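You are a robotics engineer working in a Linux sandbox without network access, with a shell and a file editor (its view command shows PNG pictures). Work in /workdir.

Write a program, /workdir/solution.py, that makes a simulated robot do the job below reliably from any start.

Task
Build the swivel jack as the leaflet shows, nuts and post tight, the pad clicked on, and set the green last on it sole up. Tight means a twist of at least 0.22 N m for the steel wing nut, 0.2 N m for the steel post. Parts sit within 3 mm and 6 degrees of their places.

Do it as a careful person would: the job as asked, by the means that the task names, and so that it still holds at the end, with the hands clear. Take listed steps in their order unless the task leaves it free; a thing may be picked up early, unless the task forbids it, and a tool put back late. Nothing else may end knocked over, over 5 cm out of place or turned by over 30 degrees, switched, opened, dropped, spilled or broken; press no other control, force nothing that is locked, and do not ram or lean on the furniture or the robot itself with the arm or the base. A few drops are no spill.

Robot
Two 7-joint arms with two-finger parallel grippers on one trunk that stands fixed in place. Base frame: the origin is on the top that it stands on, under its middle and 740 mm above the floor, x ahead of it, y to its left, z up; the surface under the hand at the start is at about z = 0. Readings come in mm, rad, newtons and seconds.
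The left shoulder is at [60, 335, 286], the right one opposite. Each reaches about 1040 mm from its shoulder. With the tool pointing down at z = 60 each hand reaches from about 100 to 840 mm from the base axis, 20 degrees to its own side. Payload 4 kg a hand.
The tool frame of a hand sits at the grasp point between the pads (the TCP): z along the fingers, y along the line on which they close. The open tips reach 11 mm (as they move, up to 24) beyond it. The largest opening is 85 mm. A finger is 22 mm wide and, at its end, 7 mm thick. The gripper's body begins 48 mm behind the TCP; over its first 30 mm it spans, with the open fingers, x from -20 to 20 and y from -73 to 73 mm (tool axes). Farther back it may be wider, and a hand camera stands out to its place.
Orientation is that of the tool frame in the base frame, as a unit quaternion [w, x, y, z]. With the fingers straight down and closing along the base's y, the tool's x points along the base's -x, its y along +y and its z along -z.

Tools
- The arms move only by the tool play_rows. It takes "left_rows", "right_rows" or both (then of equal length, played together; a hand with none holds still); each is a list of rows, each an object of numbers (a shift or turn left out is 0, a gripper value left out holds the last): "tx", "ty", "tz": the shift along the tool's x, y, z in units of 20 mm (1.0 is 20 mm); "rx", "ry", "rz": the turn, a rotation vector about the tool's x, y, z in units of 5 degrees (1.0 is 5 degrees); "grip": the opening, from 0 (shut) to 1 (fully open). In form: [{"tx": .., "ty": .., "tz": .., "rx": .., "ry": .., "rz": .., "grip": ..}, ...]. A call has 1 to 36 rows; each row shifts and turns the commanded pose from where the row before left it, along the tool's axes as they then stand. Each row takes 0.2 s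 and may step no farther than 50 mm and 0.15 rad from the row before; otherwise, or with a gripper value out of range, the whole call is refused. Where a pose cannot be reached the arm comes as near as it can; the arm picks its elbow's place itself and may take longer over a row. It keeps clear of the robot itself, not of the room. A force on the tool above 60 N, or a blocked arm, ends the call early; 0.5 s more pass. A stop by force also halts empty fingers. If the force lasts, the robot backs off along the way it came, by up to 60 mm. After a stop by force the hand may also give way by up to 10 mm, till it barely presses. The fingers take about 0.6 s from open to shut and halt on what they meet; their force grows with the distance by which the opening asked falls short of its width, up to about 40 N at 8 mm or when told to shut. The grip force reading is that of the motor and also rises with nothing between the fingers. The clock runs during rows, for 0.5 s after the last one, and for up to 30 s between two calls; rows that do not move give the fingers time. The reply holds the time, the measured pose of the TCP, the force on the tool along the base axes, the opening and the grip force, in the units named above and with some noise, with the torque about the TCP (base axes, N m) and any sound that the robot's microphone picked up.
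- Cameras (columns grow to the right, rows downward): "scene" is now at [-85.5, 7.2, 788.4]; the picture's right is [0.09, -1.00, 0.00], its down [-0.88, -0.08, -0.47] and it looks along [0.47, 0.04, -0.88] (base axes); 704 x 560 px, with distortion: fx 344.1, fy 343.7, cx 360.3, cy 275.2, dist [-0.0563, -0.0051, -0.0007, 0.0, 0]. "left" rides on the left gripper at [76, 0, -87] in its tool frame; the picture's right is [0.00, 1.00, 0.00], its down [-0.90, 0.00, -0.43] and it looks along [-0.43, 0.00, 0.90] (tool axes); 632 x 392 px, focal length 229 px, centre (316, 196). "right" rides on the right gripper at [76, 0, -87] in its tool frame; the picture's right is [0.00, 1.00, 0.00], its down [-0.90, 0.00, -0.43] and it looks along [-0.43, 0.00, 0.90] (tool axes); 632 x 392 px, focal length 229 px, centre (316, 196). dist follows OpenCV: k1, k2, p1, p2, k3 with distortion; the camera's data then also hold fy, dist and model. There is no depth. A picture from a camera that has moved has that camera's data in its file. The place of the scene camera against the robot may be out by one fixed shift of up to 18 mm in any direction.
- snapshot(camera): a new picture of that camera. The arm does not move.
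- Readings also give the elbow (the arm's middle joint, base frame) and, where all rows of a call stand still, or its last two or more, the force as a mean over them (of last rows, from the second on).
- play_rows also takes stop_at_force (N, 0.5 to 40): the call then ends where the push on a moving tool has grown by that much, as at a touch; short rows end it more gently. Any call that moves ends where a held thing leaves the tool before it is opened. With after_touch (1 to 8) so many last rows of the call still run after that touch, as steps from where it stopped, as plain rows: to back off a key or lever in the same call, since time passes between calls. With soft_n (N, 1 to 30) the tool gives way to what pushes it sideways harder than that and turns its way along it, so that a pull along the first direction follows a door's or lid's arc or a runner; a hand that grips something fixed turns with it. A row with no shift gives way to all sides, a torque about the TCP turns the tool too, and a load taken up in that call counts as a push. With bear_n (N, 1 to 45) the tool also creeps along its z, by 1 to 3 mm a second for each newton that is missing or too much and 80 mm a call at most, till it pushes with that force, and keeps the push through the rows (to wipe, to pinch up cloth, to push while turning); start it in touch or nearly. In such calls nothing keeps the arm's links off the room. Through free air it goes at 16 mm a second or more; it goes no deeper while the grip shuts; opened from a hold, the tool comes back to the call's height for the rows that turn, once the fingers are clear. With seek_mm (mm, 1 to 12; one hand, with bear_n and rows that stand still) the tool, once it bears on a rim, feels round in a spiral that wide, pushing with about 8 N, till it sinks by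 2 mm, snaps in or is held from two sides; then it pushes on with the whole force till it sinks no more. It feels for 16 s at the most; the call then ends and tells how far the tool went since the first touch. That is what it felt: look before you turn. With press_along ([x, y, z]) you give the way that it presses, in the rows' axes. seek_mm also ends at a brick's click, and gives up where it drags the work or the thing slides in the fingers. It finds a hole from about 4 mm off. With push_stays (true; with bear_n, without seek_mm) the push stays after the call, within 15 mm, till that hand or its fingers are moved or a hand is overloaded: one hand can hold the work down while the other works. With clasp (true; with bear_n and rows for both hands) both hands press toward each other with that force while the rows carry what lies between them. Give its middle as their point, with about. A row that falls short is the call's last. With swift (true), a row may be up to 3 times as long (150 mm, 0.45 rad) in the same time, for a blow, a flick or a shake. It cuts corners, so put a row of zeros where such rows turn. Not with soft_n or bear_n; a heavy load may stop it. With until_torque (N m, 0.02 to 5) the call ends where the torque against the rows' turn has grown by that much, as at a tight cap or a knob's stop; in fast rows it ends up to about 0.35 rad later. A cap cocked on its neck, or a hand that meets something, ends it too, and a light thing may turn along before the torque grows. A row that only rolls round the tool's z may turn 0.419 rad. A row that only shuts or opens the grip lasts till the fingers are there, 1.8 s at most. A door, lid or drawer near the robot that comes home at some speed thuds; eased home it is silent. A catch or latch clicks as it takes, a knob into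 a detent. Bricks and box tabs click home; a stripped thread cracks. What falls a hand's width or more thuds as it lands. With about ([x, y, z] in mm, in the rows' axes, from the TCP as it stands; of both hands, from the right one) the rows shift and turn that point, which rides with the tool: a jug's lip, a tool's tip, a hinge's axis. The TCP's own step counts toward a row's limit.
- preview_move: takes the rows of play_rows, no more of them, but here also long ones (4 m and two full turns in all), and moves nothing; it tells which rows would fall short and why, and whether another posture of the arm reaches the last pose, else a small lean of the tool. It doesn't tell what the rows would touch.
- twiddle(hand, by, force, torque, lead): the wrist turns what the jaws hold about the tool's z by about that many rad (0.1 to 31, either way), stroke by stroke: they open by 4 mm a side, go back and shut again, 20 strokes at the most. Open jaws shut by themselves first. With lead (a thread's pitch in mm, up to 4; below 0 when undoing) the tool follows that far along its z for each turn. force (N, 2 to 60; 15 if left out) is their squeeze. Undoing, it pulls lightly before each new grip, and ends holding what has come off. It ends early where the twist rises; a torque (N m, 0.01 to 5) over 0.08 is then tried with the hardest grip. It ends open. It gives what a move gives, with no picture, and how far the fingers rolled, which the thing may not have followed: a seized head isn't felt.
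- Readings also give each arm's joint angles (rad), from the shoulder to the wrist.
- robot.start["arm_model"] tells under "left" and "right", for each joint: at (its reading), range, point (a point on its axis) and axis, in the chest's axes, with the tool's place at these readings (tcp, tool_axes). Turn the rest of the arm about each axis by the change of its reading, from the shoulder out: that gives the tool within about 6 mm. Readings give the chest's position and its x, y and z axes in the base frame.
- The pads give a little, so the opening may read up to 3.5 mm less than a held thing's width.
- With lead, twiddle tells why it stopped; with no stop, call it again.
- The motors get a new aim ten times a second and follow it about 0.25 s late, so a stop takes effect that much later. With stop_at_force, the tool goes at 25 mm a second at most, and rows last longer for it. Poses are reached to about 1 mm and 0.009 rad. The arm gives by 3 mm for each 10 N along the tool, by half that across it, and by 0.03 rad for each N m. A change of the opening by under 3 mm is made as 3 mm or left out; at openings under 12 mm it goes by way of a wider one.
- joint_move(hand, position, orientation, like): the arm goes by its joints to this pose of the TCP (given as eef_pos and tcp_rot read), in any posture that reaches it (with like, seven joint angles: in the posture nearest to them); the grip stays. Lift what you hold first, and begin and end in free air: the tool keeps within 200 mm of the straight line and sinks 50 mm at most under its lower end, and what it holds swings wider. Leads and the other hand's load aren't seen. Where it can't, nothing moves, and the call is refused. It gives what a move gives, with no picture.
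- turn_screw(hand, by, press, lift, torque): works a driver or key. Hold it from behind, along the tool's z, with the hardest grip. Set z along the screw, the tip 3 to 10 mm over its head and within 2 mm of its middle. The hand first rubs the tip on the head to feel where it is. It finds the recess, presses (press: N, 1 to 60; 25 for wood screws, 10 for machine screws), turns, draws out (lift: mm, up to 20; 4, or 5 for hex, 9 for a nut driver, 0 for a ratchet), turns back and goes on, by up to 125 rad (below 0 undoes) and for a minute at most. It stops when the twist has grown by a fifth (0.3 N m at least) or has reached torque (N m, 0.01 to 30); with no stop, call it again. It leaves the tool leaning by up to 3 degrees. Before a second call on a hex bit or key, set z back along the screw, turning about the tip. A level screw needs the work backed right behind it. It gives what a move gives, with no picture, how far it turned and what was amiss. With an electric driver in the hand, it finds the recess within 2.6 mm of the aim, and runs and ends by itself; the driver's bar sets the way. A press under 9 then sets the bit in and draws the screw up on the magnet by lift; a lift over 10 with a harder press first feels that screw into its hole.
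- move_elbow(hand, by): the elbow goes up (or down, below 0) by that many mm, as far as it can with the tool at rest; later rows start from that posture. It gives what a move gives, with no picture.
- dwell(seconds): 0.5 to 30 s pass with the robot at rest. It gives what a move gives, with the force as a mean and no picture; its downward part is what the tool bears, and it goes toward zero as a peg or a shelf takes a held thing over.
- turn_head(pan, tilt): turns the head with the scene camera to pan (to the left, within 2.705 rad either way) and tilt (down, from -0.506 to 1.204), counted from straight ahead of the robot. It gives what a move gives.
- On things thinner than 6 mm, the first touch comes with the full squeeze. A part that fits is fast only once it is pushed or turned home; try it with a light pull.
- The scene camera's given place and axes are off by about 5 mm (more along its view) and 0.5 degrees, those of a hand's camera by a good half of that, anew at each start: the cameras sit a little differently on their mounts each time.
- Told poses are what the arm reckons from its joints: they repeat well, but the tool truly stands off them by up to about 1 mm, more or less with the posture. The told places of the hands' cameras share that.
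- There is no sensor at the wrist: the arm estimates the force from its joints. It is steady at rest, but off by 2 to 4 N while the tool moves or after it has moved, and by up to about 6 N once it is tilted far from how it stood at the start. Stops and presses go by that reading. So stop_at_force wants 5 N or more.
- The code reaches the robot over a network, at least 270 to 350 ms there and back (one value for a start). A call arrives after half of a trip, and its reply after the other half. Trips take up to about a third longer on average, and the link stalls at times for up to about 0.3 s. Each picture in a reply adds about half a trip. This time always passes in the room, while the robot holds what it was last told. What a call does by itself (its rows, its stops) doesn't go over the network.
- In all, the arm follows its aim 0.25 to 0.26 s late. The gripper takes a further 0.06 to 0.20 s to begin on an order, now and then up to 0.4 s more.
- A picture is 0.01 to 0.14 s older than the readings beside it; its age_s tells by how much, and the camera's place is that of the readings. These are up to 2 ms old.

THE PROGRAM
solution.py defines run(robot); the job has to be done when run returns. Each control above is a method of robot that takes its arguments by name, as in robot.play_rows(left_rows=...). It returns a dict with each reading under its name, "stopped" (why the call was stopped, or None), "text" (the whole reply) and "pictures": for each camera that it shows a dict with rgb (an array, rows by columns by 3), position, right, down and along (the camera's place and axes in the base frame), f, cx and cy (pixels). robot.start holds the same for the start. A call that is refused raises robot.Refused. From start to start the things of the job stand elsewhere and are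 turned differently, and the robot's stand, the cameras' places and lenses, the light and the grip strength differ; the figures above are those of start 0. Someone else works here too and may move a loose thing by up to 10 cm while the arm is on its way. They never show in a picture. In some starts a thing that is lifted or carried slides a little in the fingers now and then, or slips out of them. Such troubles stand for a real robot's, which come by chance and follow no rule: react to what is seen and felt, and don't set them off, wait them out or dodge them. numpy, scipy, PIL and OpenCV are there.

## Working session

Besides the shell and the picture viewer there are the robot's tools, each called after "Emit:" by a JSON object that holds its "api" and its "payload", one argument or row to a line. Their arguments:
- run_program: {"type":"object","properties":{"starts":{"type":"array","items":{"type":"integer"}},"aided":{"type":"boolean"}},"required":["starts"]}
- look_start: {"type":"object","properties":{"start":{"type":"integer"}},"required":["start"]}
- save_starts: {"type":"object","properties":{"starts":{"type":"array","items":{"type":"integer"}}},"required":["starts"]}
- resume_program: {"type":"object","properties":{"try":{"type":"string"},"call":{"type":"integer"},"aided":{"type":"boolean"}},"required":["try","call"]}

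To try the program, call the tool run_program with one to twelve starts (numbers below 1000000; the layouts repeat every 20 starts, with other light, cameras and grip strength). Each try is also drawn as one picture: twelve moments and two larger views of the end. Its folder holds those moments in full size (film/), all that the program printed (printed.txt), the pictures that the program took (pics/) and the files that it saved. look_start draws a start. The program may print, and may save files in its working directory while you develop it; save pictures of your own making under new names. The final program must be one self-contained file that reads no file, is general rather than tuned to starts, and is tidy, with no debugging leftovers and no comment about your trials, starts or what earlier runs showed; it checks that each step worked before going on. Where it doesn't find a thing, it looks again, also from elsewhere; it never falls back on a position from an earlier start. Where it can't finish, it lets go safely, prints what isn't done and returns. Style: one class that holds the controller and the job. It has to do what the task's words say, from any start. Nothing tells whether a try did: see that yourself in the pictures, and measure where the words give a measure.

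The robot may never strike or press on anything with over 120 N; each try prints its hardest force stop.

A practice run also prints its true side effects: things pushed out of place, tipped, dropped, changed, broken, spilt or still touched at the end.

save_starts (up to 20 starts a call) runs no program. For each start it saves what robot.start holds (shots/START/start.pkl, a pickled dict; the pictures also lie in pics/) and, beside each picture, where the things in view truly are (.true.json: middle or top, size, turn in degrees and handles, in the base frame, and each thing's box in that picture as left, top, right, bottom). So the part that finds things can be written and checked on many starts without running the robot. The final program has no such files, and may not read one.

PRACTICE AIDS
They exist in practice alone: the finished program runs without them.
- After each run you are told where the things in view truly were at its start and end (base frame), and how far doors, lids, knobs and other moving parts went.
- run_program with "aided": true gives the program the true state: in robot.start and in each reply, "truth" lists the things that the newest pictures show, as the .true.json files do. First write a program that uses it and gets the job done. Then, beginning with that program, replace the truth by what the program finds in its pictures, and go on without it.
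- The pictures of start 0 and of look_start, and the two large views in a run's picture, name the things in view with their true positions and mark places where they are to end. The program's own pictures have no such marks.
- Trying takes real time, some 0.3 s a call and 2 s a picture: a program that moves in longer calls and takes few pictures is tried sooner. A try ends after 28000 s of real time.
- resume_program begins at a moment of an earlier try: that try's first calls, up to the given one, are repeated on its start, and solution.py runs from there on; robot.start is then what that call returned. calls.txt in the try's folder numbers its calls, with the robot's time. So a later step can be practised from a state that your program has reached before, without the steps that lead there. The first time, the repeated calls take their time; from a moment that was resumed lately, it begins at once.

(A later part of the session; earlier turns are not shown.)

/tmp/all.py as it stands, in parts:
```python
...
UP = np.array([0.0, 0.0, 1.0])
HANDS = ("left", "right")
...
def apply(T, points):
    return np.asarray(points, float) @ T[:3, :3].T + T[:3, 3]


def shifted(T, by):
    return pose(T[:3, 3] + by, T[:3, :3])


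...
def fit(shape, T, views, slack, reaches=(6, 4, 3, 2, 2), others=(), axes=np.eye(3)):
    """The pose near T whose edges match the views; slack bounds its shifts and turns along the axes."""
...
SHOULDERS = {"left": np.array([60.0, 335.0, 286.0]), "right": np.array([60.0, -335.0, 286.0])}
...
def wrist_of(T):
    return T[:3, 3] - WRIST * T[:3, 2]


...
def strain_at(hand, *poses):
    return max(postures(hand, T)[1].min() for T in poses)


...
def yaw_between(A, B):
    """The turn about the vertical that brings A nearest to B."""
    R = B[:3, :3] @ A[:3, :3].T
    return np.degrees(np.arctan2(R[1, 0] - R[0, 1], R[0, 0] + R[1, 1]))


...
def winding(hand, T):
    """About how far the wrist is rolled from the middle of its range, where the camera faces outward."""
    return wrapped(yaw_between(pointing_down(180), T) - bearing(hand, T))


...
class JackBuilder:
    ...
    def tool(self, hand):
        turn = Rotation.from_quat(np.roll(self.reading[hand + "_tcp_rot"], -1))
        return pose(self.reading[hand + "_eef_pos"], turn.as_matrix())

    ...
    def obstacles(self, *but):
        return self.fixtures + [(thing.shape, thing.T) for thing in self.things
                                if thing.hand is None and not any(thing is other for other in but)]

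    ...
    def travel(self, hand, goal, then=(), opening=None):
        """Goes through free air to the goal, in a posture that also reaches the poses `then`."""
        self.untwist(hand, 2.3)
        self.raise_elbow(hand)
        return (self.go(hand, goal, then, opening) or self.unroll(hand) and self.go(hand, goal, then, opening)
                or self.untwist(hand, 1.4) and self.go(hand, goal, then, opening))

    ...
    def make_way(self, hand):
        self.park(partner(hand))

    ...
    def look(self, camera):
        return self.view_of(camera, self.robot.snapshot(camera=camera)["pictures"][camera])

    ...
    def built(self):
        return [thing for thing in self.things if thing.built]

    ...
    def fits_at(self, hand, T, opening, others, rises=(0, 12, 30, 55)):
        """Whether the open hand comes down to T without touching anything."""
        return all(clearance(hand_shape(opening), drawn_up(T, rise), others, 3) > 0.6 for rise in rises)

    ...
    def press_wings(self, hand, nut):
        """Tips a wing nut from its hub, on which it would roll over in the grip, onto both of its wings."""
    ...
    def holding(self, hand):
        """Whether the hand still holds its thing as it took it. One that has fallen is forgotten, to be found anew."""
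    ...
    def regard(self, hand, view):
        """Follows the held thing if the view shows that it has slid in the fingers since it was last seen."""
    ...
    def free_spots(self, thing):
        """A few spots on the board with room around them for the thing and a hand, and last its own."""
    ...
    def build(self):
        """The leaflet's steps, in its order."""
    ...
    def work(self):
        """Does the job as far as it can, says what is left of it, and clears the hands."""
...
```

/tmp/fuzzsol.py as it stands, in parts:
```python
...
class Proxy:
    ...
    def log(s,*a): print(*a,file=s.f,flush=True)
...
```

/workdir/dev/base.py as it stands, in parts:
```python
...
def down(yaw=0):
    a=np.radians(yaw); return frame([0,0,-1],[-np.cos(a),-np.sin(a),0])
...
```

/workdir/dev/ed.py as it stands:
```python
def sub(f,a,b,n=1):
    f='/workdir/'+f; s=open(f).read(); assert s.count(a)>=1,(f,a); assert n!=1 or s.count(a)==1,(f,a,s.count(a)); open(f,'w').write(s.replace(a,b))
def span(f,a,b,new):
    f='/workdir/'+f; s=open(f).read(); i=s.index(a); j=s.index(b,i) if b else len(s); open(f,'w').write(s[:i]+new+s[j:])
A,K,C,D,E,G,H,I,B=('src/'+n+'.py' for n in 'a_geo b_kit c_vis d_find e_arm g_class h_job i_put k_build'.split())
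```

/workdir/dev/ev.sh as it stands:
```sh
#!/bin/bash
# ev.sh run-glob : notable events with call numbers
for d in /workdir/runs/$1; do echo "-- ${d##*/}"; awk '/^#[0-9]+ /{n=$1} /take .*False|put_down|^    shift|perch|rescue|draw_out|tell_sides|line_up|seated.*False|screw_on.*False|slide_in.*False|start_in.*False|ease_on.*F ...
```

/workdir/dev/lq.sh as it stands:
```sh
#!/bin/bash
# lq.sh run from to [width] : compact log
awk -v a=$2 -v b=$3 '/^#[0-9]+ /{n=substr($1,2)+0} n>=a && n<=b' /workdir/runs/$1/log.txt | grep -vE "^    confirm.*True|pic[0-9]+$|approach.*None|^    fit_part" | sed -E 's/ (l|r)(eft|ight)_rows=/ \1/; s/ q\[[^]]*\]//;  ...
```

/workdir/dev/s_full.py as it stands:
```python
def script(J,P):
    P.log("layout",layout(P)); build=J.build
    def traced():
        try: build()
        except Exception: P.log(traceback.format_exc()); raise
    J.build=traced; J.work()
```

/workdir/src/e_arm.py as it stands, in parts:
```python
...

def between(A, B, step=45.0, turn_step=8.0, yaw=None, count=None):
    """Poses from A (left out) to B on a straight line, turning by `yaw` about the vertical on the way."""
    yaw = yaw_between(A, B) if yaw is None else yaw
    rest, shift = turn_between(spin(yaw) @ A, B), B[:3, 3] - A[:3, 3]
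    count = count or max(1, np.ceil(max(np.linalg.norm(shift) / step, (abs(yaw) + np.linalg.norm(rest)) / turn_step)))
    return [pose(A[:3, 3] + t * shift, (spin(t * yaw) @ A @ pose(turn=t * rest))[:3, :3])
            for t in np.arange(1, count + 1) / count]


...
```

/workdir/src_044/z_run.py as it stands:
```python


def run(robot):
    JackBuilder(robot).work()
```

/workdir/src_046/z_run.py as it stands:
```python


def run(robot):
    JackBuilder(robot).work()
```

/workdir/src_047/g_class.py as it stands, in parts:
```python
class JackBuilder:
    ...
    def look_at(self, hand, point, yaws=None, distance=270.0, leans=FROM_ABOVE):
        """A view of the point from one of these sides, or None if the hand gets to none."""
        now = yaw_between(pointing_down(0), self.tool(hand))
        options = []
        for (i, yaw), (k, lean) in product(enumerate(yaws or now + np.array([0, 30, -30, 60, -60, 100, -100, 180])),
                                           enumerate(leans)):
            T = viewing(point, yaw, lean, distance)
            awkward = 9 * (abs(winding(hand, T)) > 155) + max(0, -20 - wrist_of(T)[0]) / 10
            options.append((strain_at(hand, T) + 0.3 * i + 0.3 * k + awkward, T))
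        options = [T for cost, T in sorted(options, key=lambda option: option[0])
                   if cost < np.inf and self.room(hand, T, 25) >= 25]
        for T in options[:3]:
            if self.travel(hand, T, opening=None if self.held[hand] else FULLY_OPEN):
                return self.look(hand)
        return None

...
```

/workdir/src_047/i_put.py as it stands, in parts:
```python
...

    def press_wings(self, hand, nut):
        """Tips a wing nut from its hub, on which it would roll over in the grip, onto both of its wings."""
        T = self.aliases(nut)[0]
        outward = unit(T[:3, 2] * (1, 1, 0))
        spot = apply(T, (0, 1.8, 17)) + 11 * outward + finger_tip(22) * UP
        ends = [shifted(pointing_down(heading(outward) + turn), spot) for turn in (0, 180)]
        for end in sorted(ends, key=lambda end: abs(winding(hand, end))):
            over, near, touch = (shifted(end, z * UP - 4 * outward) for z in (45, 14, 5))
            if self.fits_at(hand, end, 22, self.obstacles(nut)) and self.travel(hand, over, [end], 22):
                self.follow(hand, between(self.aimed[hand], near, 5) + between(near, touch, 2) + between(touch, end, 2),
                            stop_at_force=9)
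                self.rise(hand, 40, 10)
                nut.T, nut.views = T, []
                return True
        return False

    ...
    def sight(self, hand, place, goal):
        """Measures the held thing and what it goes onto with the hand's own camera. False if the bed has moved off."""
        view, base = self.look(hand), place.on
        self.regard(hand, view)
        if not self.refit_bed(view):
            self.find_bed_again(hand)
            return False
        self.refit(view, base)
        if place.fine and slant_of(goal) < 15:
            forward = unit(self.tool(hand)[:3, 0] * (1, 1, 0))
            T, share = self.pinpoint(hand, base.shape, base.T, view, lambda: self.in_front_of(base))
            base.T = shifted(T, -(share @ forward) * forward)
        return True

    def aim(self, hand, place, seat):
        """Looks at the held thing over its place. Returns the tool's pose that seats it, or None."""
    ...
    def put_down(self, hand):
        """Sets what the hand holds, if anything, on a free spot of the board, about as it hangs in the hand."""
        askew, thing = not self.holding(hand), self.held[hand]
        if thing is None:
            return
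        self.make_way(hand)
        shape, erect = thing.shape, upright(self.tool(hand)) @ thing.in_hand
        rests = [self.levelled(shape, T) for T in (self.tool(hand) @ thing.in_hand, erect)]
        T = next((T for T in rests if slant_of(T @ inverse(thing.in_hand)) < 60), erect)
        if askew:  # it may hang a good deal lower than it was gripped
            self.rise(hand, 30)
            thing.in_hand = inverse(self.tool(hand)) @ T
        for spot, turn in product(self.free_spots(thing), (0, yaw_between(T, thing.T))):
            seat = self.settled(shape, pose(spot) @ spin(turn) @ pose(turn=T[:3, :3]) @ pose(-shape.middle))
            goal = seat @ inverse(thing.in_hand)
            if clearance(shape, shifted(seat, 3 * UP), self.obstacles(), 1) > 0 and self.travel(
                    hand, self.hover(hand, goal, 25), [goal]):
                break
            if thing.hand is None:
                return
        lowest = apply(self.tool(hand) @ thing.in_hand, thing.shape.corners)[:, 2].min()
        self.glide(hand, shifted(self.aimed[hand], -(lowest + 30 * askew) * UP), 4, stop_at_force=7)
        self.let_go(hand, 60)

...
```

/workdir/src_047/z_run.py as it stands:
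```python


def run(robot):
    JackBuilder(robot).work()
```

```bash
cd /workdir && cat > /tmp/e1.py <<'E'
exec(open('/workdir/dev/ed.py').read())
sub(E,'''def between(A, B, step=45.0''','''def awkwardness(hand, start, T):
    """A cost for a view with the wrist wound up or behind the robot. A long roll swings a folded arm's elbow down."""
    if np.linalg.norm(wrist_of(T) - SHOULDERS[hand]) < 320 and abs(winding(hand, T) - winding(hand, start)) > 200:
        return np.inf
    return 9 * (abs(winding(hand, T)) > 155) + max(0, -20 - wrist_of(T)[0]) / 10


def between(A, B, step=45.0''')
sub(G,'''            awkward = 9 * (abs(winding(hand, T)) > 155) + max(0, -20 - wrist_of(T)[0]) / 10
            options.append((strain_at(hand, T) + 0.3 * i + 0.3 * k + awkward, T))
''','''            options.append((strain_at(hand, T) + 0.3 * i + 0.3 * k + awkwardness(hand, self.tool(hand), T), T))
''')
sub(I,'''    def press_wings(self, hand, nut):''','''    def press_wings(self, nearest, nut):''')
sub(I,'''        for end in sorted(ends, key=lambda end: abs(winding(hand, end))):
            over, near, touch = (shifted(end, z * UP - 4 * outward) for z in (45, 14, 5))
            if self.fits_at(hand, end, 22, self.obstacles(nut)) and self.travel(hand, over, [end], 22):
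''','''        options = [(hand, end) for hand, end in product(HANDS, ends) if self.fits_at(hand, end, 22, self.obstacles(nut))
                   and strain_at(hand, end, shifted(end, 45 * UP)) < np.inf]
        for hand, end in sorted(options, key=lambda option: (option[0] != nearest, abs(winding(*option)))):
            over, near, touch = (shifted(end, z * UP - 4 * outward) for z in (45, 14, 5))
            self.make_way(hand)
            if self.travel(hand, over, [end], 22):
''')
sub(I,'''            base.T = shifted(T, -(share @ forward) * forward)
''','''            base.T = shifted(T, -(share @ forward) * forward)
            if self.holding(hand):
                self.regard(hand, self.look(hand))
''')
sub(I,'''        for spot, turn in product(self.free_spots(thing), (0, yaw_between(T, thing.T))):
''','''        spots = sorted(self.free_spots(thing), key=lambda spot: np.linalg.norm(spot - apply(thing.T, shape.middle)) < 60)
        for spot, turn in product(spots, (0, yaw_between(T, thing.T))):
''')
E
python3 /tmp/e1.py; awk 'length>120' src/*.py; dev/ev.sh 047_start208 | cut -c1-3000
```

```text
        spots = sorted(self.free_spots(thing), key=lambda spot: np.linalg.norm(spot - apply(thing.T, shape.middle)) < 60)
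-- 047_start208
#47 take_stock ; #259 put_down left ; #259 shift <wing nut s0.44> ; #318 take_stock ; #334 put_down left ; #334 shift <wing nut s0.50> ; #361 put_down left ; #361 shift <wing nut s0.48> ; #406 take_stock ; #430 put_down left ; #430 shift <wing nut s0.47> ; #485 take_stock ; #499 put_down right ; #499 shift <wing nut s0.48> ; #522 put_down right ; #522 shift <wing nut s0.49> ; #576 take_stock ; #593 DROP; #595 shift <wing nut s0.48> ; #654 take_stock ; #670 put_down left ; #670 shift <wing nut s0.49> ; #670 raise RuntimeError(f"the {name} could not be picked up"); #670RuntimeError: the wing nut could not be picked up; 
```

```bash
cd /workdir && cat > /tmp/e2.py <<'E'
exec(open('/workdir/dev/ed.py').read())
sub(I,'''        spots = sorted(self.free_spots(thing), key=lambda spot: np.linalg.norm(spot - apply(thing.T, shape.middle)) < 60)
''','''        before = apply(thing.T, shape.middle)
        spots = sorted(self.free_spots(thing), key=lambda spot: np.linalg.norm(spot - before) < 60)
''')
sub(I,'''on a free spot of the board, about as it hangs in the hand.''','''on a fresh spot of the board, about as it hangs in the hand.''')
E
python3 /tmp/e2.py; awk 'length>120' src/*.py; cat dev/s_r180.py; cat dev/mk.py; ls runs/047_start208/state_*; dev/lq.sh 047_start208 195 275 150
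```

```text
def script(J,P):
    P.n=444; J.survey=lambda: None; fit=J.fit_part; done=list(J.built()); first=[True]
    def fit_part(name,place):
        t=next((t for t in done if t.name==name),None)
        if t is not None:
            done[:]=[x for x in done if x is not t]; return t
        if name=='index pin' and first.pop():
            pin=J.known(name); pin.T=place.seats()[0]
            if J.lock_arm(pin,'right',place.seats()[0]): return pin
            J.forget(pin)
        if name=='post': raise RuntimeError('test over')
        return fit(name,place)
    J.fit_part=fit_part; build=J.build
    def traced():
        try: build()
        except Exception: P.log(traceback.format_exc()); raise
    J.build=traced; J.work()
"""mk.py [script.py [run call]] : builds solution.py; 'final' builds it without the harness"""
import sys,glob
src=''.join(open(f).read() for f in sorted(glob.glob('/workdir/src/[a-k]_*.py')))
if sys.argv[1:]==['final']: out=src+open('/workdir/src/z_run.py').read()
else:
    out=src+open('/workdir/dev/harness.py').read()
    out+=open(sys.argv[1]).read() if len(sys.argv)>1 else 'def script(J,P): J.build()\n'
    out+='RESUME=%r\n'%(None if len(sys.argv)<3 else (int(sys.argv[3]),open(f'/workdir/runs/{sys.argv[2]}/state_{sys.argv[3]}.pkl','rb').read()),)
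open('/workdir/solution.py','w').write(out); compile(out,'s','exec')
runs/047_start208/state_105.pkl
runs/047_start208/state_131.pkl
runs/047_start208/state_237.pkl
runs/047_start208/state_47.pkl
runs/047_start208/state_63.pkl
runs/047_start208/state_672.pkl
runs/047_start208/state_79.pkl
#195 t360 r8 ut=0.7 p[198.4,182.7,73.3] F[4.5,-0.1,0.2] Mz0.21 w38.0 
#196 t364 r10 p[197.5,183.0,73.4] F[0.4,-0.2,-0.8] Mz0.23 w46.4 
#197 t366 r1 p[197.4,183.2,73.8] F[0.4,-0.2,-0.7] Mz0.27 w38.0 
#199 t369 r8 ut=0.7 p[198.9,182.8,72.9] F[3.4,-1.9,0.3] Mz0.22 w38.0 
#200 t373 r10 p[198.5,183.3,73.7] F[0.7,1.8,-0.8] Mz-0.04 w46.4 
#201 t374 r1 p[197.4,183.0,73.7] F[0.2,1.1,-0.4] Mz-0.02 w38.0 
#203 t378 r8 ut=0.7 p[198.7,182.6,72.8] F[4.3,-0.9,-0.2] Mz0.04 w38.0 
#204 t382 r10 p[198.6,183.5,73.7] F[1.0,0.5,-0.4] Mz-0.05 w45.5 
#205 t384 r1 p[197.9,183.1,73.6] F[0.7,0.1,-0.5] Mz0.05 w38.0 
#207 t388 r8 ut=0.7 p[198.5,182.7,73.2] F[5.1,0.1,-0.9] Mz0.07 w38.0 
#208 t392 r10 p[198.0,182.6,73.6] F[0.1,0.3,0.1] Mz-0.09 w45.5 
#209 t393 r1 p[197.9,183.1,73.8] F[0.3,0.7,0.1] Mz-0.08 w38.0 
#211 t397 r8 ut=0.7 p[198.3,182.8,73.4] F[4.7,1.8,-1.4] Mz0.08 w38.0 
#212 t401 r10 p[198.0,183.1,73.7] F[0.7,0.9,0.2] Mz0.06 w45.5 
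#213 t402 r1 p[197.6,183.2,73.6] F[1.0,1.2,0.7] Mz0.07 w38.0 
#215 t406 r8 ut=0.7 p[198.5,182.8,73.0] F[3.9,1.3,-0.9] Mz0.2 w38.0 
#216 t410 r10 p[198.2,182.5,73.6] F[0.8,-0.5,-0.9] Mz0.09 w45.5 
#217 t412 r1 p[197.7,183.0,73.6] F[1.1,0.3,-0.6] Mz0.06 w38.0 
#219 t421 r36 ut=0.4 p[198.3,182.7,73.0] F[2.6,0.5,-0.1] Mz0.09 w38.0 
#220 t425 r10 p[198.0,183.2,73.7] F[0.4,1.5,0.1] Mz-0.17 w45.5 
#221 t427 r1 p[198.1,183.2,73.7] F[0.7,0.8,-0.1] Mz-0.08 w38.0 
#223 t438 r36 ut=0.4 p[197.9,182.7,73.6] F[3.7,-0.1,-0.8] Mz0.05 w38.0 
#224 t442 r10 p[197.6,182.9,73.3] F[0.9,0.5,-1.4] Mz-0.04 w45.5 
#225 t445 move_elbow hand=right by=131.32992524577557 p[197.4,183.0,73.4] F[-0.3,1.0,-0.8] Mz-0.14 w45.5 
#226 t446 r1 p[197.5,183.0,73.5] F[-0.2,0.8,-0.5] Mz-0.1 w38.0 
#228 t459 r36 ut=0.4 p[198.5,182.4,72.9] F[5.4,1.8,0.5] Mz0.17 w38.0 
#229 t463 r10 p[199.3,182.2,74.4] F[0.5,0.4,0.3] Mz-0.03 w45.5 
#230 t465 r1 p[198.9,182.5,74.4] F[3.3,1.2,0.5] Mz0.0 w38.0 
#232 t467 r36 ut=0.4 p[198.3,182.4,74.5] F[2.5,1.7,-0.5] Mz-0.32 w38.0 r4 TORQUE
#233 t468 r2 p[198.1,182.5,74.5] F[1.8,2.8,-1.3] Mz0.36 w38.0 
#234 t470 r1 p[198.2,182.5,74.5] F[0.6,1.6,-0.9] Mz-0.01 w45.5 
 twist right -> 0.37 
 tighten right . 0 -> True 
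 screw_on right . [198.5 182.8 65.9 23.9 178.4 -0. ] -> True 
#235 t471 r1 p[198.2,182.5,74.4] F[0.7,1.6,-0.9] Mz-0.03 w45.5 
#236 t473 r3 p[198.6,182.3,121.5] F[1.0,1.3,-1.7] Mz-0.16 w45.5 
 refit_bed [-0.6 0.1 -0.1] yaw-0.03 sup0.59 True
 refit wing nut [0.2 -0.1 0. ] sup0.53
 seated <wing nut [197.7 183. 37.9 57.7] s0.39> right [198.1 183. 38. 57.7] -> True 
===== fit_part wing nut done at call 237 t 472.6
#239 t484 r28 p[132.6,-16.7,90.5] F[0.7,1.7,-0.1] Mz0.27 w85.3 
 press_wings right <wing nut [113.8 -5.9 8.3 80.7 47.3 47.3] s0.47> -> False 
#242 t495 r12 p[149.0,-10.4,170.0] F[2.0,0.4,-0.6] Mz-0.08 w85.3 
 spot -> None <wing nut [113.8 -6.3 8.2 80.6 47.5 47.5] s0.56>
#245 t506 r12 p[132.1,-16.5,91.4] F[1.3,0.2,0.1] Mz0.11 w85.3 
 press_wings right <wing nut [113.8 -6. 8.3 80.8 47.1 47.1] s0.44> -> False 
#248 t522 r24 p[335.7,-639.6,290.0] F[0.4,1.5,0.5] Mz-0.04 w85.3 
 shun left [123. -13.4 27. 162.3 43.5 -40.5] -> None 
#250 t528 l16 p[123.3,-11.6,166.2] F[-0.6,1.0,0.0] Mz0.0 w40.3 
#251 t534 l29 sf=9 p[121.8,-13.3,27.3] F[1.4,0.1,1.3] Mz0.08 w40.3 
#252 t536 l1 p[121.9,-13.2,27.6] F[1.4,0.2,1.5] Mz0.02 w11.9 
 held wing nut w11.9 in_hand [10.7 -1.5 16.2] seems [0.5 0.1 0.2] turn -0.7
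#254 t540 l8 sf=14 p[121.8,-12.7,67.0] F[0.6,0.6,0.0] Mz-0.04 w11.9 
#256 t544 l16 p[202.5,-159.8,64.6] F[0.0,0.8,-0.3] Mz0.13 w11.9 
#257 t547 l10 sf=7 p[202.9,-159.0,38.5] F[0.4,0.9,-0.2] Mz0.09 w11.6 r9 FORCE
#258 t548 l1 p[202.9,-159.0,38.5] F[0.4,0.7,-0.2] Mz0.07 w21.2 
#259 t550 l3 p[203.4,-159.5,99.1] F[0.8,-0.4,-0.3] Mz-0.14 w21.2 
 put_down left -> None 
 shift <wing nut [194.7 -151.8 20.2 80.8 47.1 47.1] s0.44> -> None 
#261 t556 l23 p[336.0,638.8,291.4] F[0.4,1.1,-0.1] Mz0.0 w21.2 
#263 t561 r12 p[193.6,-166.4,170.8] F[1.4,1.2,0.3] Mz0.04 w85.3 
 spot -> None <wing nut [215.4 -151.7 20.2 84. -32.4 -3.3] s0.51>
#266 t576 r4 p[210.4,-169.3,101.6] F[0.1,0.9,-1.3] Mz0.04 w85.3 
 press_wings right <wing nut [215.5 -151.8 20.2 83.9 -32.7 -3.7] s0.47> -> False 
#269 t581 r16 p[335.2,-640.2,288.8] F[0.7,0.4,0.7] Mz0.03 w85.3 
#271 t584 l7 p[399.3,362.8,218.5] F[-0.5,0.2,-1.1] Mz0.12 w85.3 
#274 t589 l12 p[337.1,416.0,205.2] F[0.4,0.1,0.4] Mz0.06 w85.3 
```

```bash
cd /workdir && cat > dev/s_r208.py <<'E'
def script(J,P):
    P.n=237; J.survey=lambda: None; fit=J.fit_part; done=list(J.built())
    def fit_part(name,place):
        t=next((t for t in done if t.name==name),None)
        if t is not None:
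            done[:]=[x for x in done if x is not t]; return t
        if name=='bearing ring': raise RuntimeError('test over')
        return fit(name,place)
    J.fit_part=fit_part; build=J.build
    def traced():
        try: build()
        except Exception: P.log(traceback.format_exc()); raise
    J.build=traced; J.work()
E
python3 dev/mk.py dev/s_r208.py 047_start208 237
```

```text
(no output)
```

Emit:
{"api": "resume_program", "payload": {
  "try": "047_start208",
  "call": 237
}}

```text
start 208: the program ran to its end; ended at 838 s after 172 calls; force stops 0; side effects: none; picture: runs/048_start208/film.png
truly, at the start (base frame, mm): spindle foot middle [253.0, 308.0, 40.0], turned -90.0 degrees; steel washer middle [223.0, 485.0, 22.0], turned -90.0 degrees; steel washer middle [273.0, 485.0, 22.0], turned -90.0 degrees; index block middle [176.0, 440.0, 25.0], turned 102.0 degrees; brass bearing ring middle [15.0, -203.0, 4.0], turned 137.0 degrees; swivel arm middle [420.0, 179.0, 63.0], turned 116.0 degrees; black collar middle [158.0, -75.0, 11.0], turned -78.0 degrees; brass last pin middle [438.0, -77.0, 33.0], turned -90.0 degrees; red index pin middle [371.0, 24.0, 21.0], turned -78.0 degrees; long toe sleeve middle [420.0, -290.0, 41.0], turned -41.0 degrees; yellow spacer middle [254.0, -301.0, 17.0], turned -91.0 degrees; yellow spacer middle [294.0, -176.0, 17.0], turned 151.0 degrees; toe saddle middle [473.0, -221.0, 23.0], turned 16.0 degrees; green last middle [453.0, 507.0, 66.0], turned 62.0 degrees; steel wing nut middle [123.0, -11.0, 9.0], turned 61.0 degrees; steel wing nut middle [185.0, -150.0, 21.0], turned -175.0 degrees
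truly, at the end (base frame, mm): spindle foot middle [256.0, 184.0, 52.0], turned -92.0 degrees; steel washer middle [204.0, 185.0, 36.0], turned -108.0 degrees; steel washer middle [310.0, 182.0, 36.0], turned -94.0 degrees; index block middle [254.0, 96.0, 37.0], turned 88.0 degrees; brass bearing ring middle [15.0, -203.0, 4.0], turned 137.0 degrees; swivel arm middle [420.0, 178.0, 63.0], turned 116.0 degrees; black collar middle [157.0, -75.0, 11.0], turned -78.0 degrees; brass last pin middle [438.0, -77.0, 33.0], turned -90.0 degrees; red index pin middle [370.0, 25.0, 21.0], turned -78.0 degrees; long toe sleeve middle [420.0, -290.0, 41.0], turned -41.0 degrees; yellow spacer middle [254.0, -301.0, 17.0], turned -91.0 degrees; yellow spacer middle [294.0, -176.0, 17.0], turned 151.0 degrees; toe saddle middle [473.0, -221.0, 23.0], turned 16.0 degrees; green last middle [452.0, 507.0, 66.0], turned 62.0 degrees; steel wing nut middle [310.0, 183.0, 48.0], turned 119.0 degrees; steel wing nut middle [204.0, 186.0, 48.0], turned -125.0 degrees
Stopped because test over. Not fitted: last, swivel arm, saddle, pad, index pin, bearing ring, spacer, brass pin, collar, sleeve, post.
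```

```bash
cd /workdir; dev/lq.sh 048_start208 237 310 130 | grep -v "^#" | head -30; grep "^    twist" runs/048_start208/log.txt
```

```text
 press_wings right <wing nut [113.7 -6. 8.3 80.9 46.9 46.9] s0.39> -> False 
 spot -> None <wing nut [113.4 -6.1 8.2 80.5 47.8 47.8] s0.57>
 press_wings right <wing nut [113.6 -6.1 8.2 80.6 47.4 47.4] s0.47> -> False 
 shun left [122.8 -13.4 27. 162.3 43.5 -40.5] -> None 
 held wing nut w11.9 in_hand [9.6 -2.3 16.4] seems [0.2 0.5 -0.1] turn -0.8
 put_down left -> None 
 shift <wing nut [196.7 -152.5 20.2 80.6 47.5 47.5] s0.47> -> None 
 spot -> None <wing nut [224. -158.7 20.2 91.9 -13.5 -42.7] s0.39>
 press_wings right <wing nut [218.7 -161.2 23.9 114.3 -37.6 -22.2] s0.45> -> True 
 approach <wing nut [218.9 -160.8 24.2 116.4 -37.4 -21.2] s0.34> . -> <plan left c1.6 at[210.6 -172.4 36.6] lean126 slant5 open56>
 held wing nut w38.0 in_hand [-6.7 0.2 16.6] seems [-0.6 0. 0.7] turn -0.4
 take -> True 
 spot -> None <wing nut [203.6 -152.1 24.2 116.8 35.6 20.2] s0.43>
 approach <wing nut [203.7 -152.1 24.2 117. 34.7 19.6] s0.39> . -> <plan left c7.4 at[212.5 -165.6 38.2] lean90 slant31 open56> 
 held wing nut w38.0 in_hand [3. 0.2 19.5] seems [0.6 -0. -0.8] turn 1.3
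 take -> True 
 lower h=0.5 of 5 off(tool) [0.3 0.1]
 set_down left . [356. -115.6 34.3 95.1 -95. 48.1] -> True 
    twist left -> 0.42 
```

```bash
cd /workdir && python3 dev/mk.py dev/s_full.py; time timeout 400 python3 dev/fake.py /workdir/states/state_1.pkl 1 2>&1 | tail -5
```

```text
layout 1
missing ['brass pin']
adding brass pin
The jack is built and the last sits on it.
The pad was pressed down, but not heard to click.
real	0m47.667s
user	0m47.035s
sys	0m0.487s
```

```bash
cd /workdir && cp -r src src_049 && python3 dev/mk.py dev/s_full.py && df -h /workdir | tail -1
```

```text
/dev/vda        252G  7.6G   74G  10% /
```

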